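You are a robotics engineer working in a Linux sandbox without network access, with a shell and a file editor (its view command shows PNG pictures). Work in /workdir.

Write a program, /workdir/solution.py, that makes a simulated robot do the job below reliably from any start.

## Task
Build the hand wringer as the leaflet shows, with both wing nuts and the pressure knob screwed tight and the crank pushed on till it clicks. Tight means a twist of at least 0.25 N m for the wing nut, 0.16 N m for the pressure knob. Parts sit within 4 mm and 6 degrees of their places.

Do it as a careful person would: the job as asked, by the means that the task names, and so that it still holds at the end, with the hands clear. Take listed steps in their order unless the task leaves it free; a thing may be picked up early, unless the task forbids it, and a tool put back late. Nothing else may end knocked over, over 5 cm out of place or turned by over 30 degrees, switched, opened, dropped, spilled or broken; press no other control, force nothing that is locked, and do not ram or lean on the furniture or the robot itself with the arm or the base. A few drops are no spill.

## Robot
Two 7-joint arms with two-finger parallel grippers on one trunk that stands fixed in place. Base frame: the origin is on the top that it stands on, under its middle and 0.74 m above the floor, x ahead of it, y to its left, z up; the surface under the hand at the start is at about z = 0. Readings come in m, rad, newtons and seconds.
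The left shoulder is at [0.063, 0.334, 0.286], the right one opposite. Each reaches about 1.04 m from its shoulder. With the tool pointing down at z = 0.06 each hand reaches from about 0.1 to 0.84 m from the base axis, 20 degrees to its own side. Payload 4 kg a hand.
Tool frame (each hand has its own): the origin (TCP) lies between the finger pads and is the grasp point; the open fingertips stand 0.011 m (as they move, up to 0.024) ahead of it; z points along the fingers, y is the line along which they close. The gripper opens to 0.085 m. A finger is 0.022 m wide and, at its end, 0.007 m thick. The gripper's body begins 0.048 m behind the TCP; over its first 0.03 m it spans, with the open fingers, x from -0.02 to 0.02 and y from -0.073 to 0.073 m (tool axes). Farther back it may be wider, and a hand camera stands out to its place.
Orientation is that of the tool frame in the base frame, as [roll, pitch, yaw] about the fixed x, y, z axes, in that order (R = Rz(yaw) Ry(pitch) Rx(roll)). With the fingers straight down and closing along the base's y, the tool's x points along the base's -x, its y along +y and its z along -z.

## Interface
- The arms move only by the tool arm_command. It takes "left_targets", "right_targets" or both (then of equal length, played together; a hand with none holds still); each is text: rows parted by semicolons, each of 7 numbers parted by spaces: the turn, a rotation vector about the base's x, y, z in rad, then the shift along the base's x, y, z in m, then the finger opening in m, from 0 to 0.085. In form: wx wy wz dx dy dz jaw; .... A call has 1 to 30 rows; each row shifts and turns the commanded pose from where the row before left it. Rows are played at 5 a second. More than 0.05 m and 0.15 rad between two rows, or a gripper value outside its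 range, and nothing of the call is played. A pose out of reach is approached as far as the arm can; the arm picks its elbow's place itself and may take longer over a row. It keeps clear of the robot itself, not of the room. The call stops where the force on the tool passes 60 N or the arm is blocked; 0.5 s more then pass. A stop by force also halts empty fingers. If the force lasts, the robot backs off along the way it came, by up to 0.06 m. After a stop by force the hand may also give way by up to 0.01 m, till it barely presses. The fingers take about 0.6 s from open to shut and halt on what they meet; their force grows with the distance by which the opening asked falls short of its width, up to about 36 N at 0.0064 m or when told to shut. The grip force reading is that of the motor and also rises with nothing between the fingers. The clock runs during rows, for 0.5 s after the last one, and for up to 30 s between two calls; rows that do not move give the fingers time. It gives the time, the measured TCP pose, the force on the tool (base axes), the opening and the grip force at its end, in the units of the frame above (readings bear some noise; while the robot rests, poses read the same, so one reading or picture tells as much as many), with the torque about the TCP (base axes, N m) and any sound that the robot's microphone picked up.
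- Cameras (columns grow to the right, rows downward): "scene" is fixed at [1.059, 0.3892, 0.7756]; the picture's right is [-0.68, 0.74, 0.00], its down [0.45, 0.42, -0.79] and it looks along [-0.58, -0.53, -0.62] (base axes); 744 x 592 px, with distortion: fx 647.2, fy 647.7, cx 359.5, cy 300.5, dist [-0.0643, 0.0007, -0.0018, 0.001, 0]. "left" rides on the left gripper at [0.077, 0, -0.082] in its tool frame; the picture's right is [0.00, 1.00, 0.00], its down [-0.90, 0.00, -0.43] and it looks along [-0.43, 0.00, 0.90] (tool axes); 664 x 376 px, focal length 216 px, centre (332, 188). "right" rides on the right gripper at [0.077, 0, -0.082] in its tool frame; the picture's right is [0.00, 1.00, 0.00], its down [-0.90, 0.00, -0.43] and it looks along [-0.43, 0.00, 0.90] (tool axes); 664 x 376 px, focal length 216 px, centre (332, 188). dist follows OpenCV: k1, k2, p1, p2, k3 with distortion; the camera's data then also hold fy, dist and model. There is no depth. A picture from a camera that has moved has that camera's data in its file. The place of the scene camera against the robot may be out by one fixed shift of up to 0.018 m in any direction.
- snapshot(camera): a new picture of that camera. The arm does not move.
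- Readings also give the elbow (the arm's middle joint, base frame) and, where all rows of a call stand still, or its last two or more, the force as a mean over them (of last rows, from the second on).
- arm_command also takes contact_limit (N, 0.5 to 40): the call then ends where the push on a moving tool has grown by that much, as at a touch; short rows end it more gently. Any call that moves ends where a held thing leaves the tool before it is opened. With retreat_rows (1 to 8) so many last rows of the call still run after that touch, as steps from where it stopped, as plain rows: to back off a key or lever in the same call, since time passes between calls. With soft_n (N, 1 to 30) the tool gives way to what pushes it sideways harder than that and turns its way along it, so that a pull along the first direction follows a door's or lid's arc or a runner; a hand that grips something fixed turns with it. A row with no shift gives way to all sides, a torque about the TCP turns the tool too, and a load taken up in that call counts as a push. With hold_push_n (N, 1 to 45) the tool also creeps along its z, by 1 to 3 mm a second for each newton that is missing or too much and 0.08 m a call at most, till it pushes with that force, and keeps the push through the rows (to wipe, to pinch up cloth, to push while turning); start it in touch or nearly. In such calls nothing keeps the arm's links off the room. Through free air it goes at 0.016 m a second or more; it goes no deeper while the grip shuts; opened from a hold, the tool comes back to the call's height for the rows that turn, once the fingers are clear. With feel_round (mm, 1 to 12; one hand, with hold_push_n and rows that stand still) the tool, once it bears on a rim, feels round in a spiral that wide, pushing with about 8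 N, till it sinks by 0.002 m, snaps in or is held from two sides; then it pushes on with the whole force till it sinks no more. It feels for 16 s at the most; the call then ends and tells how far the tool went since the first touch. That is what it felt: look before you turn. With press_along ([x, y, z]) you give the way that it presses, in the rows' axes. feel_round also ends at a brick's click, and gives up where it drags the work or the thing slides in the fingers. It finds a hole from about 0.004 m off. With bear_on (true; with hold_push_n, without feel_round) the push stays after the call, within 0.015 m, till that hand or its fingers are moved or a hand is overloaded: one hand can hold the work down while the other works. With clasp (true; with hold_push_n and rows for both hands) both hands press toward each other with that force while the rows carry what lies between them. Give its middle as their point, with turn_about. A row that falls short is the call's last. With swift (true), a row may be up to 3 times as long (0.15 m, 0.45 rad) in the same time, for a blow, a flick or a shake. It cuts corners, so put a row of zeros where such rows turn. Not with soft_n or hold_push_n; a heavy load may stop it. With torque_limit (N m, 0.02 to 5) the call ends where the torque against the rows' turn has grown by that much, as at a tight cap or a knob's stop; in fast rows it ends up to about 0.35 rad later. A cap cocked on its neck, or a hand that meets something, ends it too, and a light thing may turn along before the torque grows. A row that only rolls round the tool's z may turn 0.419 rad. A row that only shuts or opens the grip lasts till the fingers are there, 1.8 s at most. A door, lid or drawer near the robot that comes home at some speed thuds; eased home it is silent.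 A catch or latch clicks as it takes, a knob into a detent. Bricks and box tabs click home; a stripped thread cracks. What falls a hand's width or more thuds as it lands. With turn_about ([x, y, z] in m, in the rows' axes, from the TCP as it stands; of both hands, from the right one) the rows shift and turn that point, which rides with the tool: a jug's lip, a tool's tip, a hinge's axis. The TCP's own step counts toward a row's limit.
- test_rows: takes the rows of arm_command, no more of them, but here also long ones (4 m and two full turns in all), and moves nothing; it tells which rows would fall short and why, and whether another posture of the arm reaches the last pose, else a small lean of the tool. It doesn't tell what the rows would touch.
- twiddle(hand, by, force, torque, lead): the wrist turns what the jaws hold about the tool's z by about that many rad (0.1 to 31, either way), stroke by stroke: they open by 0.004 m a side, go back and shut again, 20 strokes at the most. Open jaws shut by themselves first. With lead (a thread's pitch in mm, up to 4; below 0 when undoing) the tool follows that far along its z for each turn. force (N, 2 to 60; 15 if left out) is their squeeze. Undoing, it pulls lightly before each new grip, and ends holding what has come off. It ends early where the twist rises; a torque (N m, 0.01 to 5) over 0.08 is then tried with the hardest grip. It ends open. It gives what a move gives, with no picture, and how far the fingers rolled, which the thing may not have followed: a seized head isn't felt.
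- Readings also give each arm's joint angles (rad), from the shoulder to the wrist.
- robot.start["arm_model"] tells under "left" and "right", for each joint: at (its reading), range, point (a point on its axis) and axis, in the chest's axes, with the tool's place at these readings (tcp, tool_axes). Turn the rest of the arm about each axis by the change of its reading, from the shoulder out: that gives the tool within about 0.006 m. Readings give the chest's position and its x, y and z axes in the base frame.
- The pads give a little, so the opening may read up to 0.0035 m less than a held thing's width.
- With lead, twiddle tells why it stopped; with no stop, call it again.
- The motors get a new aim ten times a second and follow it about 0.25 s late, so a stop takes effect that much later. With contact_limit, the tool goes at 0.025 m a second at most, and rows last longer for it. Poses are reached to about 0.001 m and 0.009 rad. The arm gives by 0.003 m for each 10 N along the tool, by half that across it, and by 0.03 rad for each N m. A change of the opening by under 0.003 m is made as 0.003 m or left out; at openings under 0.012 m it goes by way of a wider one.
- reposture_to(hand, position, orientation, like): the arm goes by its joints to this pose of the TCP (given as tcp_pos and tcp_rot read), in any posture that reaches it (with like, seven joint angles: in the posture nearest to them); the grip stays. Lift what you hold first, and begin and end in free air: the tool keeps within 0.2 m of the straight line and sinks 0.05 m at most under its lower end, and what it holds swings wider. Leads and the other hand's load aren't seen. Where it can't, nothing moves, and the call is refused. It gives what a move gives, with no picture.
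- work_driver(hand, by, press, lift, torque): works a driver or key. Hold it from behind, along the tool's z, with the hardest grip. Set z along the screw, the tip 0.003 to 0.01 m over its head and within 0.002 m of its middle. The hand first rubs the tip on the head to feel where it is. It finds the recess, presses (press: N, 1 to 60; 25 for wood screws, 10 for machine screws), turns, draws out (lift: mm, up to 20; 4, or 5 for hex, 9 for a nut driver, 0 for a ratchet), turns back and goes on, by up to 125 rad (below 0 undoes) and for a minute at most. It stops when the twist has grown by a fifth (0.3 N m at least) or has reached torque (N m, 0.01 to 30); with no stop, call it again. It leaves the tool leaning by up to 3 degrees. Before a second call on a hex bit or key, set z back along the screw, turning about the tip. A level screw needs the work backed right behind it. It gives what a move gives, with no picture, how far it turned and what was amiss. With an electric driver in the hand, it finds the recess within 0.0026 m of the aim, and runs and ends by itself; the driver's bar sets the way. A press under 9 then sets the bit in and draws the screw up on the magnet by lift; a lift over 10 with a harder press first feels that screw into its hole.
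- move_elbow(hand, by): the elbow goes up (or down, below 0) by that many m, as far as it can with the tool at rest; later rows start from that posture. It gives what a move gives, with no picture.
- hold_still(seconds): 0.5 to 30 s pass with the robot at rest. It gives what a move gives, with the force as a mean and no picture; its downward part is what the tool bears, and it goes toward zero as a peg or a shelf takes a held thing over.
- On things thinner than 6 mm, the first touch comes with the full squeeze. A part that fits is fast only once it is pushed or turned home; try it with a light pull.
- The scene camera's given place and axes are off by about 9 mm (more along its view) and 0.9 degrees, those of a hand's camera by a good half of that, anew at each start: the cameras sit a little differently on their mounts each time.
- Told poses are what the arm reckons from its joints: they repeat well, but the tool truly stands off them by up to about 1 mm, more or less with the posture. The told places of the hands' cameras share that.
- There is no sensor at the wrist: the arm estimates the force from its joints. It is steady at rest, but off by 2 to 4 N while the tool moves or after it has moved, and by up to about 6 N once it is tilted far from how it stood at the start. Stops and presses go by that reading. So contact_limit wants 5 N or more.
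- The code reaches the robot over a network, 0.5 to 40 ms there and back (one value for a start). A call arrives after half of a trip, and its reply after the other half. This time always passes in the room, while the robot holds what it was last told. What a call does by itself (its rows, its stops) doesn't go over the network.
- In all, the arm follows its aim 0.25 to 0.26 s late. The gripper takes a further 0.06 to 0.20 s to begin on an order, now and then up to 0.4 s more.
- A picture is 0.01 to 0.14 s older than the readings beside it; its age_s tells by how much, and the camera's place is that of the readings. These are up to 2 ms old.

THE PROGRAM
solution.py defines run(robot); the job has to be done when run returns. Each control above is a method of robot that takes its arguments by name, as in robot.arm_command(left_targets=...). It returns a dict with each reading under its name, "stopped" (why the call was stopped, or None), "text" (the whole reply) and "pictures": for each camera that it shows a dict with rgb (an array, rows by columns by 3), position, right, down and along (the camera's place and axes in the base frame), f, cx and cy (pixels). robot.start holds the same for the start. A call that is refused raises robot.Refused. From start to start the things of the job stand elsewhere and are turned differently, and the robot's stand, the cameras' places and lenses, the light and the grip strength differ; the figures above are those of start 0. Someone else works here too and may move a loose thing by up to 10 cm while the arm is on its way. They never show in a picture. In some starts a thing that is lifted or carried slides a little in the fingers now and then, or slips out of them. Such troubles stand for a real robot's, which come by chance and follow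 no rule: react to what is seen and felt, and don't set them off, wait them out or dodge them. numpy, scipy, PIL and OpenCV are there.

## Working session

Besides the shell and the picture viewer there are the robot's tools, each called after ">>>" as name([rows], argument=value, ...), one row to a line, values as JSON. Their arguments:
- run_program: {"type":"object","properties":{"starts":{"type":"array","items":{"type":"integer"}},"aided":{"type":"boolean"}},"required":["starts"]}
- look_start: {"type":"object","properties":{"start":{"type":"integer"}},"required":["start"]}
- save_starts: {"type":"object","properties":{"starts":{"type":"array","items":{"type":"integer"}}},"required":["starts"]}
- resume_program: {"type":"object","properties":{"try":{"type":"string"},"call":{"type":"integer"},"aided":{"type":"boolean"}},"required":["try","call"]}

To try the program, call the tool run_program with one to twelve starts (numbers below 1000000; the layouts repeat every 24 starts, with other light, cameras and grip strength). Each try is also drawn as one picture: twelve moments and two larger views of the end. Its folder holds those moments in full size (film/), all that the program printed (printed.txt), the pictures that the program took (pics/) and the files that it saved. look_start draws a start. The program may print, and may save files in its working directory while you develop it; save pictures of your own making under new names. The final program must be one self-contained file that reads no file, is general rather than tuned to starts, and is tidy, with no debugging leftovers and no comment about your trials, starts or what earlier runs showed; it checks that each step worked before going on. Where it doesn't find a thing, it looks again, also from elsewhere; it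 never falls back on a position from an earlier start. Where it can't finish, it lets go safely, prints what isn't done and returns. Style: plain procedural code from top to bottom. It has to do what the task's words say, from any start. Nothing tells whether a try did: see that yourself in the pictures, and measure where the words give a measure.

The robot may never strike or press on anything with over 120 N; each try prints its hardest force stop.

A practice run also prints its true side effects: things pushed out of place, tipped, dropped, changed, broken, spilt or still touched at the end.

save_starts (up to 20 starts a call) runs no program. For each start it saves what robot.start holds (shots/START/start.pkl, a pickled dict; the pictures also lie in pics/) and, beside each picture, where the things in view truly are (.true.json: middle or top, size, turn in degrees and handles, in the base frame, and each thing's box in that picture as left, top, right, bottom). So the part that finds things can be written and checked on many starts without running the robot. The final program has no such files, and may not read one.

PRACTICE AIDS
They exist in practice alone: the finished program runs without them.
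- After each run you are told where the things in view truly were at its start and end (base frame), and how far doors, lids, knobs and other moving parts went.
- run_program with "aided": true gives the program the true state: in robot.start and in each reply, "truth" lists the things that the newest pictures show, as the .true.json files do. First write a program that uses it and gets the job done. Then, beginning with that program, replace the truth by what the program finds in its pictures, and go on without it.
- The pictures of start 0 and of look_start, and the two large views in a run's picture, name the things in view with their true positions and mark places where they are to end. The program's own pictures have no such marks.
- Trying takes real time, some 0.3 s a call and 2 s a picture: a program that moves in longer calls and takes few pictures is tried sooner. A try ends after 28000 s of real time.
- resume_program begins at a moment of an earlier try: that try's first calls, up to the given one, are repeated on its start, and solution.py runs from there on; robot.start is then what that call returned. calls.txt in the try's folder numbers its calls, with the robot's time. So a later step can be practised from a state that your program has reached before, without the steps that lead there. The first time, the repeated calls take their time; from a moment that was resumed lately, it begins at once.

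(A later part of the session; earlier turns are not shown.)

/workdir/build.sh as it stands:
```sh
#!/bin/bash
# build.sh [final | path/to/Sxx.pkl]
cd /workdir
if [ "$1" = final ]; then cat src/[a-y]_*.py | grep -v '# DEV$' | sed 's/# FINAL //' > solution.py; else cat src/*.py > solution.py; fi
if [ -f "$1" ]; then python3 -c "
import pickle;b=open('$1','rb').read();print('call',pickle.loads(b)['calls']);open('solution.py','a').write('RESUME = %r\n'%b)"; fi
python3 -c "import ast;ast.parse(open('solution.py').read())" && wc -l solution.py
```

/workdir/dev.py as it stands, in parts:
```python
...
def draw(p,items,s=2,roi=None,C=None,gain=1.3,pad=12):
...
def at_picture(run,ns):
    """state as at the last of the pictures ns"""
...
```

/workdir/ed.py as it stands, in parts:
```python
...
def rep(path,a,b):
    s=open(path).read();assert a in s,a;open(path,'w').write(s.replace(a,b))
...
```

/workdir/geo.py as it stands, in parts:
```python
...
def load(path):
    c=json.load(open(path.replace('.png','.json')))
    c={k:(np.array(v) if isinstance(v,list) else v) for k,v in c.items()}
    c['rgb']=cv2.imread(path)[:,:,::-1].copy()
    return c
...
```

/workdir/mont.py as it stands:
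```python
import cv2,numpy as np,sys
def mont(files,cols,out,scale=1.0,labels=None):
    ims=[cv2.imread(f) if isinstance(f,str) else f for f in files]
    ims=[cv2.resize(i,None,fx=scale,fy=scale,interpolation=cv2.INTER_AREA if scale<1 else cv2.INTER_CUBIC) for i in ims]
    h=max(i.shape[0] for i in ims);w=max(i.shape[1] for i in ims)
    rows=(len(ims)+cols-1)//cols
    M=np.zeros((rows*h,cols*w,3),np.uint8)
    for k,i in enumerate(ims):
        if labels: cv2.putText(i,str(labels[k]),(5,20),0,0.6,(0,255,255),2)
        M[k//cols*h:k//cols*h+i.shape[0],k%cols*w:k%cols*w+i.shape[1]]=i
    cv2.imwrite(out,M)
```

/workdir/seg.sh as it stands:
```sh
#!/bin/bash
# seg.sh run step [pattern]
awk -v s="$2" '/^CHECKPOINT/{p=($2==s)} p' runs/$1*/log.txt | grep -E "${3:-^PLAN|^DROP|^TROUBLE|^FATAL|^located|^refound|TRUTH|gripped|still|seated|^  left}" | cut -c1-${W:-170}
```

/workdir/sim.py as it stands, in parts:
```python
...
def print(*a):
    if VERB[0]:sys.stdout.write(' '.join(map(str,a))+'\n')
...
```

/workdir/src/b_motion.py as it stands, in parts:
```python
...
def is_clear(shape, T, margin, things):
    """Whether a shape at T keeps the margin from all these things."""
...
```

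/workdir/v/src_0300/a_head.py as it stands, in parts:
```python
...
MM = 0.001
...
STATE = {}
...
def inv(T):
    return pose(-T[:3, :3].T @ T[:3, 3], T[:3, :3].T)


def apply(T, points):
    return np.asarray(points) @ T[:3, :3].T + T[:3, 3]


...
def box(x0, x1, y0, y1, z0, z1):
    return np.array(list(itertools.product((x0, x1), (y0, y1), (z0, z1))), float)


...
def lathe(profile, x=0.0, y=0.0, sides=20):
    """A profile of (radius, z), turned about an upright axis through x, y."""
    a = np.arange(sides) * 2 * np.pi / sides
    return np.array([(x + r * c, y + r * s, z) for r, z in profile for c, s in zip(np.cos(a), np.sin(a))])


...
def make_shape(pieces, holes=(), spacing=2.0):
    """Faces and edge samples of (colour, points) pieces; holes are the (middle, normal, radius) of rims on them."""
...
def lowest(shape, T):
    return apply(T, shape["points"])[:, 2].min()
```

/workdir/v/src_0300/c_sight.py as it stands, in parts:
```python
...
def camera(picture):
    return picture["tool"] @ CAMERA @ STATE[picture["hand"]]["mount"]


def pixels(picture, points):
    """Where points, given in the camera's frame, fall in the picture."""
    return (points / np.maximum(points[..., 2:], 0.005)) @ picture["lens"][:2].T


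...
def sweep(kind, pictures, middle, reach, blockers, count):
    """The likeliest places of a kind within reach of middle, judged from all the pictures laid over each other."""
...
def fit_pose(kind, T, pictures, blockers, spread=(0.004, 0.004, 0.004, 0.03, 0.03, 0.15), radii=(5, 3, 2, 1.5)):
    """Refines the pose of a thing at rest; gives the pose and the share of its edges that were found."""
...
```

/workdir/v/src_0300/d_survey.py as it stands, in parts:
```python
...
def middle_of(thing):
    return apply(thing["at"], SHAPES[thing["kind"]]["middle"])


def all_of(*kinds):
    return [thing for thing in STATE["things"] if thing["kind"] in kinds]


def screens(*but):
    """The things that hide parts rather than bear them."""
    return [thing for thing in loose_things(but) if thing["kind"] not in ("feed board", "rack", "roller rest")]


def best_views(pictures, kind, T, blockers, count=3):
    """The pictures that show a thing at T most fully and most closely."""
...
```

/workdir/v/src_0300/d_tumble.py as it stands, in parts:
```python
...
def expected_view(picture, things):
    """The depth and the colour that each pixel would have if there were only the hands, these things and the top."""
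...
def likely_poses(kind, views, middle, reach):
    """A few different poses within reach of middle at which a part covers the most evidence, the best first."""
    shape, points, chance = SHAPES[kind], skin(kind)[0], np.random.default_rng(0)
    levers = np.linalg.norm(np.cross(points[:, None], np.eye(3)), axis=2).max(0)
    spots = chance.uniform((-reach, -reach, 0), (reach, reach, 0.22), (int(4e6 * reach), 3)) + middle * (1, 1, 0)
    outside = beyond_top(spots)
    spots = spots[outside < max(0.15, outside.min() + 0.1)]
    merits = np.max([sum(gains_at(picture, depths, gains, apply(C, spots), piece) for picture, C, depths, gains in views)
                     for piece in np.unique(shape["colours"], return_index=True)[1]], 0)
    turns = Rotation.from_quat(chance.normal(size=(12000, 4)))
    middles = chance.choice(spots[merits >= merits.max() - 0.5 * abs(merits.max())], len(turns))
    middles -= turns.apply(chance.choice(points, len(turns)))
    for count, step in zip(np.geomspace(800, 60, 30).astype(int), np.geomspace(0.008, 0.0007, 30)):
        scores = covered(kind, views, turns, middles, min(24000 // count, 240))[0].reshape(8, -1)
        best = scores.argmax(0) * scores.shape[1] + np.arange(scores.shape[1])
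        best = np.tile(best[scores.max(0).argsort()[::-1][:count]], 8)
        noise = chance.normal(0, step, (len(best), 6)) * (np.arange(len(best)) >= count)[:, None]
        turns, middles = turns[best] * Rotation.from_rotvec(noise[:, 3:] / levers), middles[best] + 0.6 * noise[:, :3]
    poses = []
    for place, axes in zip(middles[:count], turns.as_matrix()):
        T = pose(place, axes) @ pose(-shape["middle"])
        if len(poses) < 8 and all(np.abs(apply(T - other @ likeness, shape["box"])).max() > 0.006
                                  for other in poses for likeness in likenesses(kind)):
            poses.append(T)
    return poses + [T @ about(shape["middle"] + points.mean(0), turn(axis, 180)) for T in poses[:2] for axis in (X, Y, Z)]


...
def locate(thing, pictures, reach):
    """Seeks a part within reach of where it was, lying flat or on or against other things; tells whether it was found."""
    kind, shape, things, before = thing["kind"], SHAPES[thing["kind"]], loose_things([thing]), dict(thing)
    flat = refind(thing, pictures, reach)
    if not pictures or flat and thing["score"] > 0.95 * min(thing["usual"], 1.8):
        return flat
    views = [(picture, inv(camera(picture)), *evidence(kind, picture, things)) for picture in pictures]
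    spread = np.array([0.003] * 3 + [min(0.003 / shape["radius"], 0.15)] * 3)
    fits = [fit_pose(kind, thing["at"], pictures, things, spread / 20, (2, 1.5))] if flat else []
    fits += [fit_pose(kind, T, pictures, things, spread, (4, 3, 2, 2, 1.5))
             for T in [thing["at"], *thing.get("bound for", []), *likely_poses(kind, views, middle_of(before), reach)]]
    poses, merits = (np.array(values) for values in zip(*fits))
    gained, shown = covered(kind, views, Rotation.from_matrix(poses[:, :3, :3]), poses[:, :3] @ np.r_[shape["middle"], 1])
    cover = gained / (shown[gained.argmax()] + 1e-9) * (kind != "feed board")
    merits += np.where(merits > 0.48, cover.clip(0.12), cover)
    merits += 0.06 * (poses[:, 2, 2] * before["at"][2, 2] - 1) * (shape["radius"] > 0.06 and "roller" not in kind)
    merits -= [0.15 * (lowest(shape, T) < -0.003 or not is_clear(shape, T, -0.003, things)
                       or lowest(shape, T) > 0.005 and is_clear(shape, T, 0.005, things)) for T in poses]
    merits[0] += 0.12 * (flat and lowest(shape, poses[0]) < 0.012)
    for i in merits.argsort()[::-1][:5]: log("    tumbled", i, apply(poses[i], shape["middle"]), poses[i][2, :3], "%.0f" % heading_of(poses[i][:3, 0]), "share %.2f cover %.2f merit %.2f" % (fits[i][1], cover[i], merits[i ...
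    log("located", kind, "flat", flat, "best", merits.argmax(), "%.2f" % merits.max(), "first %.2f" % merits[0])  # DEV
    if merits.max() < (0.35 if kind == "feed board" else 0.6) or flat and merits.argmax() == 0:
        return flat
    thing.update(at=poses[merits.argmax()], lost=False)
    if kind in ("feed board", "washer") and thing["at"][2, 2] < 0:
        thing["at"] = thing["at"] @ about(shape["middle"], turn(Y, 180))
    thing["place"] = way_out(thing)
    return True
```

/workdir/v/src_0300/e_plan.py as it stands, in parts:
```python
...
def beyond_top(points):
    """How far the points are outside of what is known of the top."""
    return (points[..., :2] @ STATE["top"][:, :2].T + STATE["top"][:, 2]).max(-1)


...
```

```bash
cd /workdir && cat dev.py | head -70; awk '/CHECKPOINT 2 /{f=1} f' runs/038_start160/log.txt | cut -c1-200 | head -50 | grep -v "off \["
```

```text
import glob,os,sys
for f in sorted(glob.glob('/workdir/src/*.py')): exec(compile(open(f).read(),f,'exec'))
from mont import mont
VERB=[False]
def log(*a):
    if VERB[0]:print(*a)
def boot(i=0):
    STATE.clear();STATE['reading']=pickle.load(open(f'shots/{i%24}/start.pkl','rb'));STATE['things']=[]
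    for h in HANDS:set_up_arm(h)
def oldpic(f,hand='right'):
    c=pickle.load(open(f,'rb'));p=read_picture(hand,c);p['hands']=p['hands'][HANDS.index(hand):][:1];return p
def loadpic(run,n,state=False):
    d=pickle.load(open(glob.glob(f'runs/{run}*/P%03d.pkl'%n)[0],'rb'));d['shot']['rgb']=cv2.imdecode(d['shot']['rgb'],1)
    STATE['reading']={**STATE['reading'],**d['reading']}
    if state:STATE['things']=d['state']['things'];STATE[d['hand']]['mount']=d['state']['mount']
    STATE[d['hand']]['datum']=d['state']['arms'][d['hand']].get('datum',np.zeros(3)) if 'arms' in d['state'] else np.zeros(3)
    p=read_picture(d['hand'],d['shot']);p['number']=n;return p
def draw(p,items,s=2,roi=None,C=None,gain=1.3,pad=12):
    C=camera(p) if C is None else C
    im=(255*(p['rgb'][:,:,::-1]/255.)**(1/gain)).astype(np.uint8)
    im=cv2.resize(im,None,fx=s,fy=s,interpolation=cv2.INTER_CUBIC);U=[]
    items=[(SHAPES[k] if isinstance(k,str) else k,T) for k,T in items]
    for shape,T in items:
        i=visible_edges(p,shape,T,C,[])
        if not len(i):continue
        d=shape['tangent'][i]*shape['length'][i][:,None]*0.25
        A,B=(pixels(p,apply(inv(C)@T,shape['at'][i]+k*d)) for k in(-1,1));U.append(A)
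        for a,b in zip(A,B):cv2.line(im,tuple((((a+.5)*s-.5)*16).astype(int)),tuple((((b+.5)*s-.5)*16).astype(int)),(255,0,255),1,cv2.LINE_AA,4)
    if roi=='auto' and U:
        U=np.vstack(U);lo=np.maximum(U.min(0)-pad,0).astype(int);hi=(U.max(0)+pad).astype(int);roi=(*lo,*(hi-lo))
    if roi and roi!='auto': im=im[roi[1]*s:(roi[1]+roi[3])*s,roi[0]*s:(roi[0]+roi[2])*s]
    return np.ascontiguousarray(im)
def yaw_of(T):return np.degrees(np.arctan2(T[1,0],T[0,0]))
def load_survey(run):
    boot(0);P=[loadpic(run,k) for k in range(18)]
    for h,k in(('right',9),('left',17)):
        d=pickle.load(open(glob.glob(f'runs/{run}*/P%03d.pkl'%k)[0],'rb'));STATE[h]['mount']=d['state']['mount']
    STATE['things']=d['state']['things'][:1];return P
def ray(p,u,v):
    C=camera(p);return C[:3,3],C[:3,:3]@np.linalg.solve(p['lens'],[u,v,1])
def onz(p,u,v,z=0):
    o,d=ray(p,u,v);return o+d*(z-o[2])/d[2]
def at_picture(run,ns):
    """state as at the last of the pictures ns"""
    boot(int(run.split('start')[1]))
    d=pickle.load(open(glob.glob(f'runs/{run}*/P%03d.pkl'%ns[-1])[0],'rb'))
    S=pickle.load(open(sorted(glob.glob(f'runs/{run}*/S*.pkl'))[0],'rb'))
    STATE.update({k:v for k,v in S.items() if k in('top','floor')});[STATE[h].update(d['state']['arms'][h]) for h in HANDS];STATE['things']=d['state']['things']
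    for h in HANDS:
        if STATE[h]['held']:
            t=STATE[h]['held']['thing'];STATE[h]['held']['thing']=min(all_of(t['kind']),key=lambda o:distance(o['at'],t['at']))
    return [loadpic(run,n) for n in ns]
def at_step(run,n):
    last=sorted(glob.glob(f'runs/{run}*/P*.pkl'))
    S=pickle.load(open(glob.glob(f'runs/{run}*/S%02d.pkl'%n)[0],'rb'))
    at_picture(run,[S['count']]);[STATE[h].update(S.pop(h)) for h in HANDS];STATE.update(S);STATE.setdefault('mishaps',[])
    add_columns()
    for t in STATE['things']:t.setdefault('usual',t.get('score'))
    for h in HANDS:STATE[h]['parked']=arm_spine(h,posture(h,parking(h)))
COL={'brown':(40,70,120),'green':(60,130,50),'steel':(170,170,170),'black':(30,30,30),'red':(40,40,200),'cream':(190,225,235),'blue':(160,110,70),'slate':(90,70,60),'brass':(40,160,200),'wood':(110,170,215),'paper':(235,235,235),'hand':(200,0,200)}
def topview(extra=(),k=650,things=None):
    im=np.full((int(1.0*k),int(1.6*k),3),255,np.uint8)
    def uv(P):P=np.atleast_2d(P);return np.c_[(P[:,1]+1.0)*k,(P[:,0]+0.15)*k]
    for h in HANDS:cv2.circle(im,uv(STATE[h]['shoulder'])[0].astype(int),int(.047*k),(0,0,0),1)
    items=[(SHAPES[t['kind']],t['at']) for t in (things or STATE['things'])]+list(extra)
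    ps=[(apply(T,c),col) for s,T in items for c,col in zip(s['corners'],s['colours'])]
    for P,col in sorted(ps,key=lambda p:p[0][:,2].max()):
        H=cv2.convexHull((uv(P)*16).astype(np.int32))
        if col!='hand':cv2.fillConvexPoly(im,H,COL[col],cv2.LINE_AA,4)
        cv2.polylines(im,[H],True,(0,0,0) if col!='hand' else COL[col],1,cv2.LINE_AA,4)
CHECKPOINT 2 calls 108 clock 249.5 cpu 78
plan lower bearing 192 248
PLAN lower bearing [('right', 1.3, 0.0), ('right', 1.4, 0.0)]  [-0.707  0.    -0.707] [16.082  0.    29.082] 
route left [array([ 0.275, -0.262,  0.236]), array([0.284, 0.534, 0.36 ])] [0.284 0.534 0.36 ]
109 reposture_to {'hand': 'left'} 259.0 
110 reposture_to {'hand': 'left'} 261.5 
111 reposture_to {'hand': 'left'} 264.0 
route right [array([ 0.34 , -0.401,  0.24 ]), array([ 0.438, -0.405,  0.187])] [ 0.438 -0.405  0.112]
112 arm_command {} 265.5 
113 reposture_to {'hand': 'right'} 269.9 
114 reposture_to {'hand': 'right'} 274.3 
115 arm_command {} 275.2 
116 snapshot {'camera': 'right'} None 
picture 30 right cam-aim [ 0.587 -0.068  0.289] cam-tcp [ 0.237 -0.303  0.248]
117 arm_command {} 276.0 
route right [array([ 0.438, -0.405,  0.112]), array([ 0.433, -0.337,  0.116])] [ 0.433 -0.337  0.071]
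118 reposture_to {'hand': 'right'} 281.8 
119 reposture_to {'hand': 'right'} 287.4 
120 reposture_to {'hand': 'right'} 293.0 
121 arm_command {} 293.9 
122 snapshot {'camera': 'right'} None 
picture 31 right cam-aim [-0.677 -0.33  -0.261] cam-tcp [-0.188 -0.247  0.098]
  sweep lower bearing 0.87 [ 0.408 -0.39   0.013]
  sweep lower bearing 0.33 [ 0.422 -0.37   0.015]
    judge lower bearing [ 0.408 -0.39   0.013] [-0.013 -0.007  1.   ] 64 score 1.86 share 0.83
    judge lower bearing [ 0.408 -0.39   0.013] [-0.013  0.    -1.   ] 64 score 1.64 share 0.69
    judge lower bearing [ 0.411 -0.385  0.018] [-1.     0.017 -0.013] -167 score 1.03 share 0.50
    judge lower bearing [ 0.408 -0.391  0.015] [ 0.007 -1.    -0.006] -108 score 0.93 share 0.44
    judge lower bearing [ 0.408 -0.39   0.013] [-0.015 -0.008  1.   ] 64 score 1.86 share 0.83
    judge lower bearing [ 0.41  -0.383  0.017] [-0.999 -0.031  0.009] -10 score 1.01 share 0.46
    judge lower bearing [ 0.413 -0.381  0.013] [ 0.031 -0.001  1.   ] 63 score 0.93 share 0.40
    judge lower bearing [ 0.412 -0.381  0.013] [ 0.008 -0.019 -1.   ] 64 score 0.90 share 0.40
    judge lower bearing [ 0.411 -0.384  0.018] [-1.     0.009  0.025] -90 score 0.84 share 0.39
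    judge lower bearing [ 0.421 -0.369  0.015] [ 0.029 -1.     0.009] 63 score 0.44 share 0.29
refound lower bearing 1.86 moved [ 0.104 -0.12   0.467] 0.3 low -0.1
123 arm_command {} 296.0 
124 arm_command {'contact_limit': 14} 297.9 
```

```bash
cd /workdir && cat > t60.py <<'EOF'
from dev import *
# t60.py RUN x y z PIC... : crops round a true place
run=sys.argv[1]; P=np.array([float(v) for v in sys.argv[2:5]]); ims=[]
for n in sys.argv[5:]:
    p=at_picture(run,[int(n)])[0]
    u=pixels(p,apply(inv(camera(p)),P)).clip((80,60),(584,316)).astype(int)
    im=cv2.resize(np.ascontiguousarray(p['rgb'][u[1]-60:u[1]+60,u[0]-80:u[0]+80,::-1]),None,fx=2,fy=2,interpolation=cv2.INTER_CUBIC)
    cv2.putText(im,n,(4,18),0,0.6,(0,0,255),2); ims.append(im)
while len(ims)%4:ims.append(ims[0]*0)
cv2.imwrite('v/a.png',np.vstack([np.hstack(ims[i:i+4]) for i in range(0,len(ims),4)]))
EOF
python3 t60.py 038_start160 0.171 0.03 0.018 32 33 34 35 36 37 38 39 40 41 42 43
```

```text
[ WARN:0@0.941] global loadsave.cpp:1063 imwrite_ Unsupported depth image for selected encoder is fallbacked to CV_8U.
```

View /workdir/v/a.png

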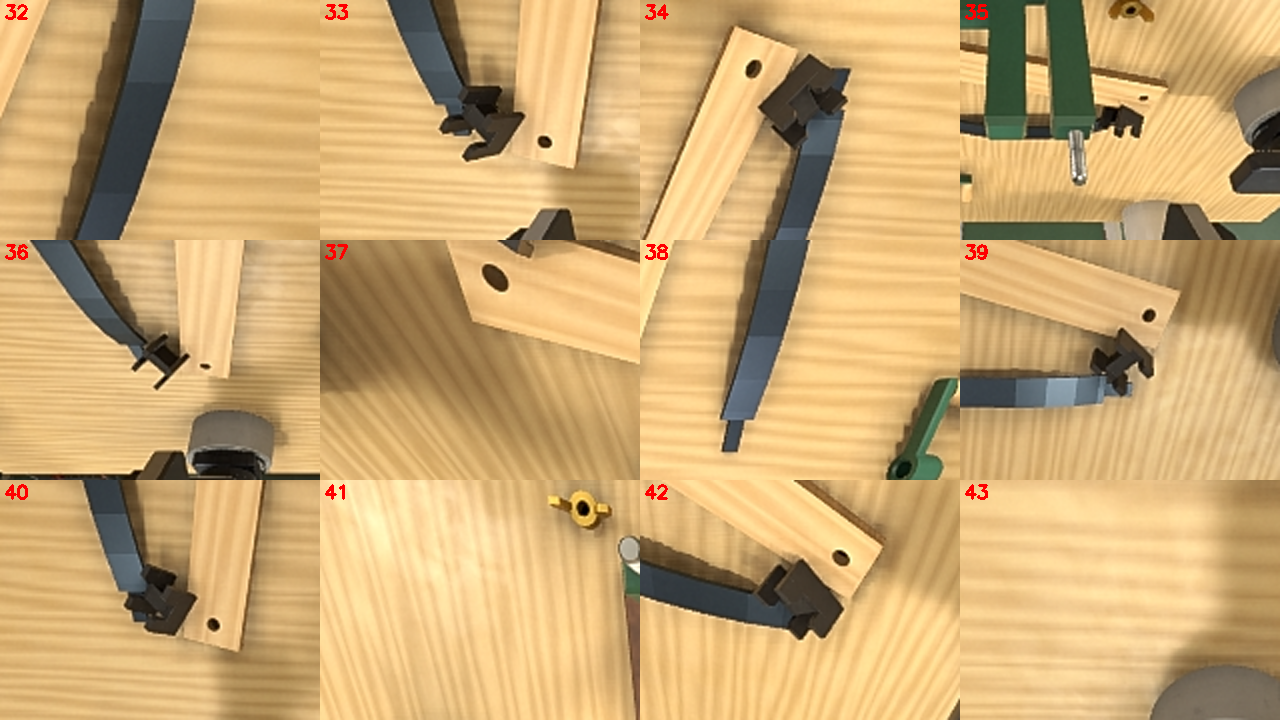

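```bash
cd /workdir && cat t56.py; cat ed.py; grep -n "def sweep" -A32 src/c_sight.py; grep -n '"mast"\|"column"' src/a_head.py; grep -c "^located" runs/0[23]*/log.txt | grep -v ":0" | tr '\n' ' '
```

```text
from dev import *
run,n,kind=sys.argv[1],int(sys.argv[2]),sys.argv[3].replace('_',' ')
at_step(run,n)
t=[t for t in all_of(kind) if not t.get('fitted')][0]
F=all_of('frame')[0]['at']
print(t['at'],middle_of(t),apply(inv(F),middle_of(t)),t.get('place'))
for o in near_things(t,t['at'],0.08):print(o['kind'],middle_of(o),clearance(SHAPES[kind],t['at'],SHAPES[o['kind']],o['at'],0.1))
cv2.imwrite('v/b.png',topview())
def sub(path, a, b, new):
    s=open(path).read();i=s.index(a);j=s.index(b,i) if b else len(s);open(path,'w').write(s[:i]+new+s[j:])
def rep(path,a,b):
    s=open(path).read();assert a in s,a;open(path,'w').write(s.replace(a,b))
A,B,C,D,E,F,Y,ZZ=('src/%s.py'%n for n in 'a_head b_motion c_sight d_survey e_plan f_hands y_run z_dev'.split())
182:def sweep(kind, pictures, middle, reach, blockers, count):
183-    """The likeliest places of a kind within reach of middle, judged from all the pictures laid over each other."""
184-    shape = SHAPES[kind]
185-    cell = 0.002 if shape["radius"] < 0.14 and reach < 0.3 else 0.003
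186-    middle = np.array([middle[0], middle[1], LEVELS[kind]])
187-    cells = int(reach / cell)
188-    half = cells + int(shape["radius"] / cell) + 6
189-    grid = np.arange(-half, half + 1) * cell
190-    sums, total = {}, 1e-3
191-    for picture in pictures:
192-        maps, seen = ground_maps(picture, open_view(picture, blockers), middle, half, cell, set(shape["colours"]))
193-        x, y, z = camera(picture)[:3, 3] - middle
194-        weight = np.float32(seen * (z * z / ((grid - x) ** 2 + (grid[:, None] - y) ** 2 + z * z)) ** 3)
195-        sums = {name: sums.get(name, 0) + values * weight for name, values in maps.items()}
196-        total = total + weight
197-    maps = {name: values / total for name, values in sums.items()}
198-    poses = rest_poses(kind, middle, 0, np.degrees(0.009 / shape["radius"]))
199-    best, which = np.full((2 * cells + 1,) * 2, -1.0, np.float32), np.zeros((2 * cells + 1,) * 2, int)
200-    for number, T in enumerate(poses):
201-        weights = stencil(shape, T, middle + 50 * Z, middle, cell)[0]
202-        score = sum(correlate(maps[name], values, cells) for name, values in weights.items())
203-        which[score > best] = number
204-        best = np.maximum(best, score)
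205-    places = []
206-    for _ in range(count):
207-        row, column = np.unravel_index(best.argmax(), best.shape)
208-        places.append(shift((column - cells) * cell, (row - cells) * cell) @ poses[which[row, column]])
209-        log("  sweep", kind, "%.2f" % best.max(), apply(places[-1], shape["middle"]))  # DEV
210-        cv2.circle(best, (int(column), int(row)), int(0.025 / cell), -1, -1)
211-    return places
212-
213-
214-def match(kind, poses, pictures, blockers, reach):
202:    "column": make_shape([("paper", lathe([(45, 0), (45, 330)], sides=12))], spacing=10),
203:    "mast": make_shape([("steel", lathe([(42, 0), (70, 100)])), ("slate", box(-18, 18, -18, 18, 100, 800))], (), 10),
runs/021_start72/log.txt:4 runs/021_start73/log.txt:17 runs/021_start74/log.txt:12 runs/021_start75/log.txt:12 runs/021_start76/log.txt:10 runs/021_start77/log.txt:7 runs/021_start78/log.txt:9 runs/021_start79/log.txt:10 runs/021_start87/log.txt:23 runs/021_start89/log.txt:13 runs/021_start92/log.txt:8 runs/021_start93/log.txt:23 runs/024_start104/log.txt:4 runs/024_start111/log.txt:2 runs/025_start112/log.txt:3 runs/025_start113/log.txt:20 runs/025_start114/log.txt:5 runs/025_start116/log.txt:7 runs/025_start117/log.txt:7 runs/025_start118/log.txt:20 runs/025_start120/log.txt:6 runs/025_start121/log.txt:14 runs/025_start122/log.txt:6 runs/025_start123/log.txt:24 runs/026_start112/log.txt:4 runs/027_start113/log.txt:3 runs/029_start123/log.txt:3 runs/031_start125/log.txt:2 runs/036_start136/log.txt:11 runs/036_start137/log.txt:20 runs/036_start138/log.txt:10 runs/036_start139/log.txt:7 runs/036_start140/log.txt:15 runs/036_start141/log.txt:3 runs/036_start142/log.txt:8 runs/036_start143/log.txt:4 runs/036_start144/log.txt:11 runs/036_start146/log.txt:5 runs/036_start147/log.txt:4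 runs/037_start150/log.txt:2 runs/037_start155/log.txt:3 runs/037_start159/log.txt:4 runs/038_start160/log.txt:5 
```

```bash
cd /workdir && cat > t61.py <<'EOF'
from dev import *
ims=[]
for n in (36,39,43,44):
    p=at_picture('038_start160',[n])[0]
    d,c=expected_view(p,all_of('mast','column'))
    im=np.uint8(p['rgb'][:,:,::-1]).copy()
    m=np.uint8(np.isin(c,['steel','slate','paper']))
    cs,_=cv2.findContours(m,cv2.RETR_LIST,cv2.CHAIN_APPROX_NONE);cv2.drawContours(im,cs,-1,(255,0,255),1)
    ims.append(im)
cv2.imwrite('v/a.png',np.vstack([np.hstack(ims[:2]),np.hstack(ims[2:])]))
EOF
python3 t61.py
```

```text
(no output)
```

View /workdir/v/a.png

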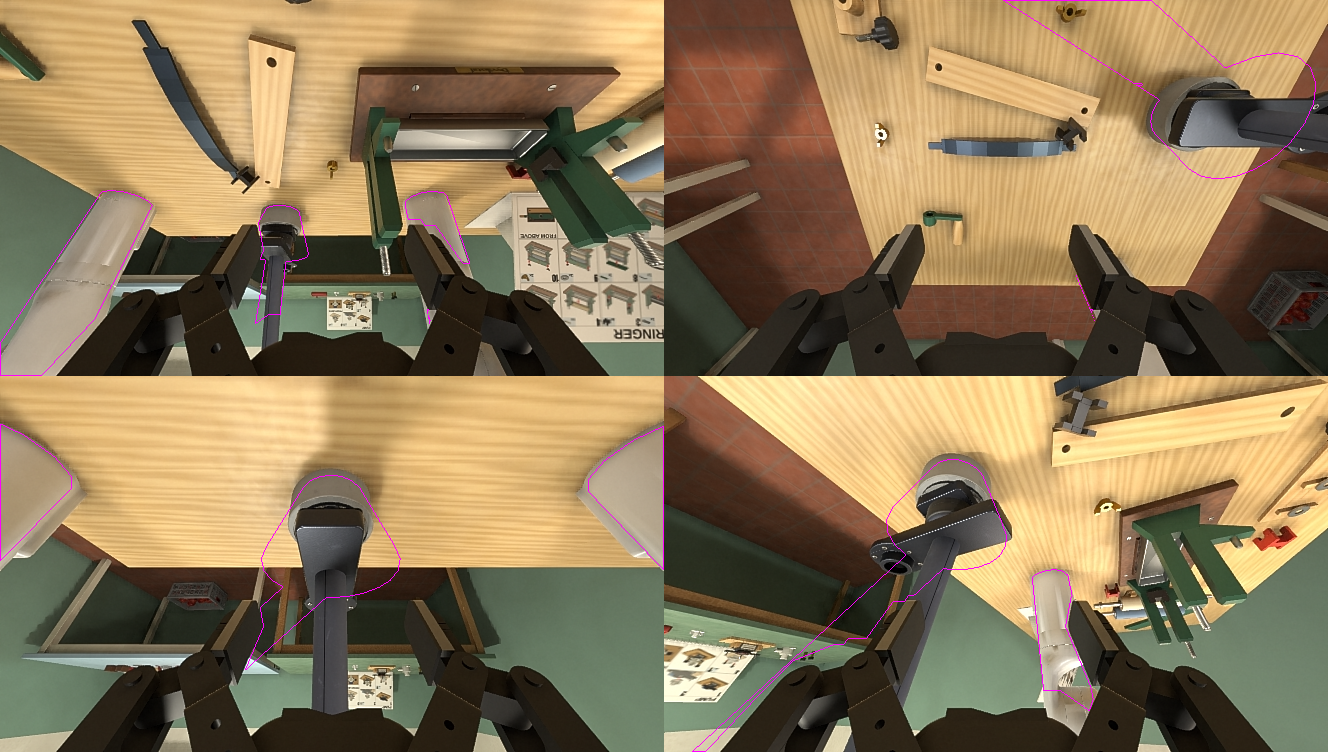

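```bash
cd /workdir && cp -r src v/src_0410 && python3 - <<'EOF'
from ed import *
T='src/d_tumble.py'
rep(A,'''make_shape([("steel", lathe([(42, 0), (70, 100)])), ("slate", box(-18, 18, -18, 18, 100, 800))], (), 10)''',
 '''make_shape([("paper", lathe([(44, 0), (70, 100)])), ("paper", box(-18, 18, -18, 18, 100, 800))], (), 10)''')
rep(T,'''    outside = beyond_top(spots)
    spots = spots[outside < max(0.15, outside.min() + 0.1)]
''','''    by_frame = np.all(np.abs(apply(inv(all_of("frame")[0]["at"]), spots)[:, :2]) < (0.12, 0.24), 1)
    outside = beyond_top(spots)
    spots = spots[(outside < max(0.15, outside.min() + 0.1)) & (by_frame | (spots[:, 2] < 0.07))]
''')
rep(T,'''    fits += [fit_pose(kind, T, pictures, things, spread, (4, 3, 2, 2, 1.5))
             for T in [thing["at"], *thing.get("bound for", []), *likely_poses(kind, views, middle_of(before), reach)]]
''','''    starts = [thing["at"], *thing.get("bound for", []), *likely_poses(kind, views, middle_of(before), reach)]
    if reach > 0.1 and shape["radius"] < 0.06:
        likeliest = sweep(kind, pictures, middle_of(before), reach, screens(thing), 1)[0]
        starts += likely_poses(kind, views, apply(likeliest, shape["middle"]), 0.035)
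    fits += [fit_pose(kind, T, pictures, things, spread, (4, 3, 2, 2, 1.5)) for T in starts]
''')
rep(T,'''    merits[0] += 0.12''','''    bearers = [other for other in things if other["kind"] not in ("mast", "column")]
    merits -= [lowest(shape, T) > 0.03 and is_clear(shape, T, 0.015, bearers) for T in poses]
    merits[0] += 0.12''')
EOF
cat > t62.py <<'EOF'
from dev import *
import time
run,kind,reach=sys.argv[1],sys.argv[2].replace('_',' '),float(sys.argv[3]);ns=[int(n) for n in sys.argv[4:]]
P=at_picture(run,ns);STATE.setdefault('mishaps',[])
t=[t for t in all_of(kind) if t.get('lost')][0]
def log(*a):
    if 'judge' not in a[0]:print(*a)
t0=time.time();print(locate(t,P,reach),middle_of(t),time.time()-t0)
V=best_views(P,kind,t['at'],[],4)
ims=[]
for p in V:
    u=pixels(p,apply(inv(camera(p)),middle_of(t))).clip((50,40),(614,336)).astype(int)
    ims.append(draw(p,[(kind,t['at'])],s=3,roi=(u[0]-50,u[1]-40,100,80),gain=1.5))
if ims:cv2.imwrite('v/a.png',np.hstack(ims))
EOF
python3 t62.py 038_start160 lower_bearing 0.17 32 33 34 35 36 37; python3 t62.py 038_start160 lower_bearing 0.35 32 33 34 35 36 37 38 39 40 41
```

```text
True [0.171 0.03  0.018] 12.357154607772827
True [0.171 0.03  0.018] 17.7721745967865
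```

View /workdir/v/a.png

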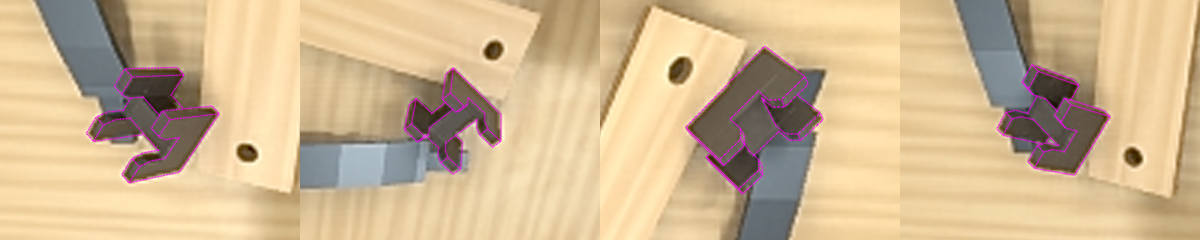

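```bash
cd /workdir && cat res.py && python3 res.py 038_start160:2:2:3
```

```text
# res.py RUN:CHECKPOINT:FIRST:LAST[:flag] ... embeds several checkpoints in the dev build
import sys,os,pickle,glob,re
os.system('./build.sh >/dev/null');R={}
for a in sys.argv[1:]:
    run,cp,first,last,*flags=a.split(':')
    S=pickle.load(open(glob.glob(f'runs/{run}*/S%02d.pkl'%int(cp))[0],'rb'))
    m=[l.split() for l in open(glob.glob(f'runs/{run}*/log.txt')[0]) if l.startswith(f'CHECKPOINT {int(cp)} ')][0]
    S.update(step=int(first),last=int(last),mishaps=[],drop=None)
    for t in S['things']:
        t.pop('baffling',None)
        if t['kind']=='roller rest':t.setdefault('usual',1.2)
    for f in flags:
        if f.startswith('lost='):
            [t for t in S['things'] if t['kind']==f[5:].replace('_',' ') and not t.get('fitted')][0]['lost']=True
        else:S[f.replace('_',' ')]=True
    R[float(m[5])]=pickle.dumps(S);print(run,'call',S['calls'],'clock',m[5])
open('solution.py','a').write('RESUME = %r\n'%R)
038_start160 call 108 clock 249.5
```

>>> resume_program(try="038_start160", call=108)

```text
start 160: the program ran to its end; ended at 599 s after 129 calls; force stops 0; side effects: none; picture: runs/039_start160/film.png
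truly, at the start (base frame, m): drip pan middle [0.27, 0.117, 0.011], turned 179.0 degrees; lower bearing middle [0.408, -0.39, 0.013], turned 154.0 degrees; upper bearing middle [0.197, -0.45, 0.013], turned 175.0 degrees; lower bearing middle [0.398, -0.322, 0.013], turned -5.0 degrees; upper bearing middle [0.469, -0.334, 0.013], turned 169.0 degrees; lower roller middle [0.289, -0.535, 0.026], turned 79.0 degrees; upper roller middle [0.291, -0.617, 0.026], turned 79.0 degrees; leaf spring middle [0.278, 0.054, 0.01], turned 179.0 degrees; top bar middle [0.353, -0.8, 0.01], turned -137.0 degrees; wringer washer middle [0.461, -0.251, 0.017], turned 86.0 degrees; wringer washer middle [0.465, -0.197, 0.017], turned 86.0 degrees; feed board middle [0.261, -0.033, 0.006], turned 165.0 degrees; wing nut middle [0.193, -0.124, 0.011], turned -8.0 degrees; wing nut middle [0.473, 0.032, 0.011], turned -99.0 degrees; pressure knob middle [0.448, -0.098, 0.016], turned 98.0 degrees; wringer crank middle [0.391, 0.218, 0.012], turned 174.0 degrees
truly, at the end (base frame, m): drip pan middle [0.276, -0.289, 0.027], turned 90.0 degrees; lower bearing middle [0.275, -0.178, 0.069], turned 91.0 degrees; upper bearing middle [0.197, -0.45, 0.013], turned 175.0 degrees; lower bearing middle [0.276, -0.402, 0.069], turned -90.0 degrees; upper bearing middle [0.469, -0.334, 0.013], turned 169.0 degrees; lower roller middle [0.275, -0.274, 0.078], turned 0.0 degrees; upper roller middle [0.291, -0.617, 0.026], turned 79.0 degrees; leaf spring middle [0.278, 0.054, 0.01], turned 179.0 degrees; top bar middle [0.353, -0.8, 0.01], turned -137.0 degrees; wringer washer middle [0.461, -0.251, 0.017], turned 86.0 degrees; wringer washer middle [0.465, -0.197, 0.017], turned 86.0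 degrees; feed board middle [0.261, -0.033, 0.006], turned 165.0 degrees; wing nut middle [0.193, -0.124, 0.011], turned -8.0 degrees; wing nut middle [0.473, 0.032, 0.011], turned -99.0 degrees; pressure knob middle [0.448, -0.098, 0.016], turned 98.0 degrees; wringer crank middle [0.391, 0.218, 0.012], turned 174.0 degrees
Trying again: the lower bearing slipped out of the fingers.
The wringer is built.
```

```bash
cd /workdir && ./seg.sh 039_start160 2 | head -30; ls runs/038_start161 | grep -v "^[PFS][0-9]"; cat errs.py | head -30; grep -h "seated drip pan" runs/03[78]*/log.txt
```

```text
PLAN lower bearing [('right', 1.3, 0.0), ('right', 1.4, 0.0)]  [-0.707  0.    -0.707] [16.082  0.    29.082] 
refound lower bearing 1.89 moved [ 0.003 -0.198 -0.095] 0.8 low -0.8
  gripped lower bearing 29.6 of 29.6 31.9
TROUBLE the lower bearing slipped out of the fingers
located lower bearing flat False best 21 0.92 first -28.30
located lower bearing flat False best 2 -0.63 first -14.19
refound lower bearing 1.89 moved [-191.403  256.089  -99.912] 92.9 low -0.4
refound leaf spring 1.92 moved [0.712 0.514 0.029] 0.1 low 0.1
refound feed board 2.35 moved [ 0.568  0.536 -0.542] 179.9 low -0.7
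PLAN lower bearing [('right', 0.1, 0.0), ('right', 2.9, 0.028)]  [ 0.  0. -1.] [ 6.     0.    35.743] 
refound lower bearing 1.89 moved [ 0.652 -0.51  -0.345] 0.5 low -0.3
  gripped lower bearing 29.6 of 29.6 31.4
  left 28.4 slack 0.031
  seated lower bearing [ 0.136 -0.097  0.652] 0.1 0.52
calls.txt
film
film.png
log.txt
pics
printed.txt
solution.py
import re,sys,glob,numpy as np
np.set_printoptions(precision=1,suppress=True,linewidth=200)
for d in sorted(glob.glob(f'runs/{sys.argv[1]}*')):
    L=open(d+'/log.txt').read().splitlines();E={'pick':[],'held':[],'seat':[]};last=None
    for i,l in enumerate(L):
        if 'TRUTH' in l:
            e=np.array(re.search(r'est-true \[(.*?)\]',l).group(1).split(),float)
            k='held' if L[i-1].startswith('  held') else 'seat' if i+1<len(L) and 'seated' in L[i+1] else 'pick'
            E[k].append(e)
    print(d[9:],*[f"{k} {np.mean(v,0)} sd {np.std(v,0)}" for k,v in E.items() if v])
  seated drip pan [-0.299  0.56   0.625] 0.8 0.64
  seated drip pan [-0.237 -0.021 -0.187] 0.3 0.65
  seated drip pan [ 0.398 -0.294  0.755] 0.7 0.66
  seated drip pan [ 0.048 -0.059 -0.381] 1.1 0.64
  seated drip pan [-0.14   0.336  0.002] 0.5 0.66
  seated drip pan [-0.052 -0.368  0.343] 0.5 0.63
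  seated drip pan [ 0.288 -0.31   0.597] 0.5 0.66
  seated drip pan [-0.403 -0.061 -1.573] 0.9 0.59
  seated drip pan [ 0.22  -0.225 -0.633] 1.2 0.62
  seated drip pan [-0.378  0.061  0.236] 0.6 0.68
  seated drip pan [ 0.159 -0.117  0.008] 0.7 0.58
  seated drip pan [0.296 0.472 0.451] 0.8 0.67
  seated drip pan [-0.265  0.266 -0.581] 1.4 0.67
  seated drip pan [0.581 0.002 0.715] 0.9 0.68
  seated drip pan [-0.446 -0.073 -0.09 ] 0.5 0.62
  seated drip pan [0.57  0.351 0.492] 0.3 0.65
  seated drip pan [-0.134 -1.244  1.461] 0.9 0.69
  seated drip pan [-0.294  0.572 -0.116] 0.3 0.60
  seated drip pan [-0.22  -1.811  0.452] 0.4 0.67
  seated drip pan [ 0.086 -1.052  0.644] 0.7 0.65
  seated drip pan [0.338 0.581 0.311] 0.5 0.63
  seated drip pan [-0.072 -0.406 -0.088] 0.6 0.68
  seated drip pan [-0.325  0.163  0.76 ] 1.0 0.65
  seated drip pan [-0.034  0.299  0.37 ] 0.7 0.65
```

```bash
cd /workdir && cat > t63.py <<'EOF'
from dev import *
for d in sorted(glob.glob('runs/036_*')+glob.glob('runs/025_*')+glob.glob('runs/021_*')):
    rows=[];fr=None;lb=[]
    steps={}
    for f in sorted(glob.glob(d+'/S*.pkl')):
        steps[int(f[-6:-4])]=pickle.load(open(f,'rb')).get('count')
    for f in sorted(glob.glob(d+'/P*.pkl'))[18::2]:
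        D=pickle.load(open(f,'rb'));n=int(f[-7:-4])
        fr=[t for t in D['state']['things'] if t['kind']=='frame'][0]['at']
        for t in D['truth'] or []:
            c=apply(inv(fr),t['centre'])/MM
            if t['name']=='drip pan' and abs(c[0])<10 and abs(c[1])<15 and c[2]<30:
                if not rows or np.abs(rows[-1][1]-c).max()>0.4: rows.append((max(k for k,v in steps.items() if v<n),c))
            if t['name']=='top bar' and abs(c[0])<10 and abs(c[1])<15 and 170<c[2]<178: lb=c
    print(d[5:],[(k,c.round(1).tolist()) for k,c in rows],'bar',np.round(lb,1))
EOF
python3 t63.py; grep -n '"drip pan"' -A6 src/a_head.py | head -40; grep -n '"frame"' -B1 -A14 src/a_head.py | head -50
```

```text
021_start72 [(0, [0.1, 1.0, 27.0])] bar [  0.2  -0.9 175. ]
021_start73 [(0, [-0.2, 0.5, 27.0])] bar [ -0.3   0.5 175. ]
021_start74 [(0, [0.4, -1.1, 27.0])] bar [  1.5   0.  175. ]
021_start75 [(0, [-0.7, 2.5, 27.0])] bar [ -0.6   1.3 175. ]
021_start76 [(0, [-0.1, -1.4, 27.0])] bar [ -0.8  -1.3 175. ]
021_start77 [(0, [2.0, -2.7, 27.0])] bar [  0.8  -0.7 175. ]
021_start78 [(0, [1.0, 0.4, 27.0])] bar [  1.    0.6 175. ]
021_start79 [(0, [0.6, -0.6, 27.0])] bar [ -0.5   0.4 175. ]
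021_start87 [(0, [-0.3, 2.2, 27.0])] bar []
021_start89 [(0, [-0.8, -0.3, 27.0])] bar [ -0.8  -0.2 175. ]
021_start92 [(0, [1.5, -2.4, 27.0])] bar [ -0.6   0.7 175. ]
021_start93 [(0, [-0.3, 0.9, 27.0])] bar [  0.2   0.3 175. ]
025_start112 [(0, [1.2, 1.9, 27.0]), (2, [0.2, 1.9, 27.0])] bar []
025_start113 [(0, [1.2, -1.1, 27.0])] bar []
025_start114 [(0, [-0.7, 2.6, 27.0])] bar [  0.5   0.5 175. ]
025_start115 [] bar []
025_start116 [(0, [-0.1, -0.9, 27.0])] bar [ -0.1  -0.7 175. ]
025_start117 [(0, [0.6, -0.7, 27.0])] bar []
025_start118 [] bar []
025_start119 [(0, [0.2, 0.9, 27.0])] bar [ -0.1  -0.1 175. ]
025_start120 [(0, [1.7, 0.3, 27.0])] bar []
025_start121 [(0, [0.1, -0.7, 27.0])] bar [  0.3  -0.7 175. ]
025_start122 [(0, [1.0, 0.4, 27.0])] bar [  1.    1.2 175. ]
025_start123 [(0, [0.4, 2.5, 27.0])] bar []
036_start136 [(0, [-0.1, -3.1, 27.0])] bar [  0.2  -0.1 175. ]
036_start137 [(0, [0.9, -0.8, 27.0])] bar [  0.8   0.8 175. ]
036_start138 [(0, [1.6, 0.5, 27.0])] bar [  0.6   0.6 175. ]
036_start139 [(0, [0.8, -1.8, 27.0])] bar []
036_start140 [(0, [0.9, 2.3, 27.0])] bar [  0.8   0.4 175. ]
036_start141 [(0, [1.0, 0.6, 27.0])] bar [  0.9   0.6 175. ]
036_start142 [(0, [0.8, -1.0, 27.0]), (3, [-0.2, -2.0, 27.0])] bar [ -0.1  -0.7 175. ]
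036_start143 [(0, [0.2, 1.3, 27.0])] bar [  0.2   0.3 175. ]
036_start144 [(0, [-0.9, 0.3, 27.0])] bar [ -0.7  -1.7 175. ]
036_start145 [(0, [1.6, -1.7, 27.0])] bar [  0.4  -0.6 175. ]
036_start146 [(0, [-0.8, -1.7, 27.0])] bar []
036_start147 [(0, [-0.4, 1.3, 27.0])] bar []
204:    "drip pan": pan_shape(),
205-    "lower bearing": bearing_shape("black", True),
206-    "upper bearing": bearing_shape("red", False),
207-    "lower roller": roller_shape("cream", True),
208-    "upper roller": roller_shape("blue", False),
209-    "leaf spring": spring_shape(),
210-    "top bar": make_shape([("green", box(-28, 28, -128, 128, 0, 12)), ("brass", lathe([(13, 12), (13, 20)]))],
--
232:    "frame": [(-Z, 360)], "leaflet": [(-Z, 180)], "rack": [(-Z, 360)], "drip pan": [(-Z, 180)], "feed board": [(-Z, 180)],
233-    "lower bearing": BEARING_RESTS, "upper bearing": BEARING_RESTS, "washer": [(-Z, 1)],
234-    "lower roller": [(-Z, 360)], "upper roller": [(-Z, 180)], "top bar": [(-Z, 180)],
235-    "leaf spring": [(-Z, 180), (X, 360)], "roller rest": [(-Z, 180)],
236-    "wing nut": [(-Z, 180), (Z, 180), *((unit(down), 360) for down in ((0.38, 1, 0), (-0.38, 1, 0), (0, 1, 0.7)))],
237-    "pressure knob": [(X, 360), (Z, 1), (unit((1, 0, -0.39)), 360)],
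238-    "crank": [(X, 360), (-X, 360), (-Y, 360)],
--
241:LEVELS = {"frame": 0.015, "leaflet": 0.0, "rack": 0.006, "drip pan": 0.018, "feed board": 0.01, "lower bearing": 0.015,
242-          "upper bearing": 0.015, "washer": 0.018, "lower roller": 0.026, "upper roller": 0.026, "top bar": 0.011,
243-          "leaf spring": 0.012, "wing nut": 0.01, "pressure knob": 0.02, "crank": 0.013, "roller rest": 0.008}
244-# The heights at which the rack and the roller rest hold their parts.
245-FLOORS = {"washer": 0.0157, "lower roller": 0.006, "upper roller": 0.006}
246-
247-
197-SHAPES = {
198:    "frame": frame_shape(),
199-    "leaflet": make_shape([("paper", prism([(0, 0), (-150, 260), (-150, 0)], -217.5, 217.5))], spacing=8),
200-    "roller rest": make_shape([("wood", box(-71.5, 71.5, -74, 74, 0, 6))] + [
201-        ("wood", box(x - 4.5, x + 4.5, y - 8, y + 8, 6, 16.5)) for x in (-63, -16.2, 16.2, 63) for y in (-59.6, 59.6)], spacing=3),
202-    "column": make_shape([("paper", lathe([(45, 0), (45, 330)], sides=12))], spacing=10),
203-    "mast": make_shape([("paper", lathe([(44, 0), (70, 100)])), ("paper", box(-18, 18, -18, 18, 100, 800))], (), 10),
204-    "drip pan": pan_shape(),
205-    "lower bearing": bearing_shape("black", True),
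206-    "upper bearing": bearing_shape("red", False),
207-    "lower roller": roller_shape("cream", True),
208-    "upper roller": roller_shape("blue", False),
209-    "leaf spring": spring_shape(),
210-    "top bar": make_shape([("green", box(-28, 28, -128, 128, 0, 12)), ("brass", lathe([(13, 12), (13, 20)]))],
211-                          [((-19 * side, 112 * side, z), up, 5) for side in (1, -1) for z, up in ((12, Z), (0, -Z))]
212-                          + [((0, 0, 20), Z, 4.8)], 3),
--
231-RESTS = {
232:    "frame": [(-Z, 360)], "leaflet": [(-Z, 180)], "rack": [(-Z, 360)], "drip pan": [(-Z, 180)], "feed board": [(-Z, 180)],
233-    "lower bearing": BEARING_RESTS, "upper bearing": BEARING_RESTS, "washer": [(-Z, 1)],
234-    "lower roller": [(-Z, 360)], "upper roller": [(-Z, 180)], "top bar": [(-Z, 180)],
235-    "leaf spring": [(-Z, 180), (X, 360)], "roller rest": [(-Z, 180)],
236-    "wing nut": [(-Z, 180), (Z, 180), *((unit(down), 360) for down in ((0.38, 1, 0), (-0.38, 1, 0), (0, 1, 0.7)))],
237-    "pressure knob": [(X, 360), (Z, 1), (unit((1, 0, -0.39)), 360)],
238-    "crank": [(X, 360), (-X, 360), (-Y, 360)],
239-}
240-# The height at which a kind's outline is sought when it lies on the top.
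241:LEVELS = {"frame": 0.015, "leaflet": 0.0, "rack": 0.006, "drip pan": 0.018, "feed board": 0.01, "lower bearing": 0.015,
242-          "upper bearing": 0.015, "washer": 0.018, "lower roller": 0.026, "upper roller": 0.026, "top bar": 0.011,
243-          "leaf spring": 0.012, "wing nut": 0.01, "pressure knob": 0.02, "crank": 0.013, "roller rest": 0.008}
244-# The heights at which the rack and the roller rest hold their parts.
245-FLOORS = {"washer": 0.0157, "lower roller": 0.006, "upper roller": 0.006}
246-
247-
248-def fingertip(opening):
249-    """How far the fingertips stand ahead of the TCP: they swing forward as they close."""
250-    return np.sqrt(0.0575 ** 2 - (opening / 2 - 0.0055) ** 2) - 0.033
251-
252-
253-@functools.cache
254-def hand_shape(opening_mm, count):
255-    """So many pieces of the hand, in its tool frame: first the fingers, then the palm, the camera and the wrist."""
```

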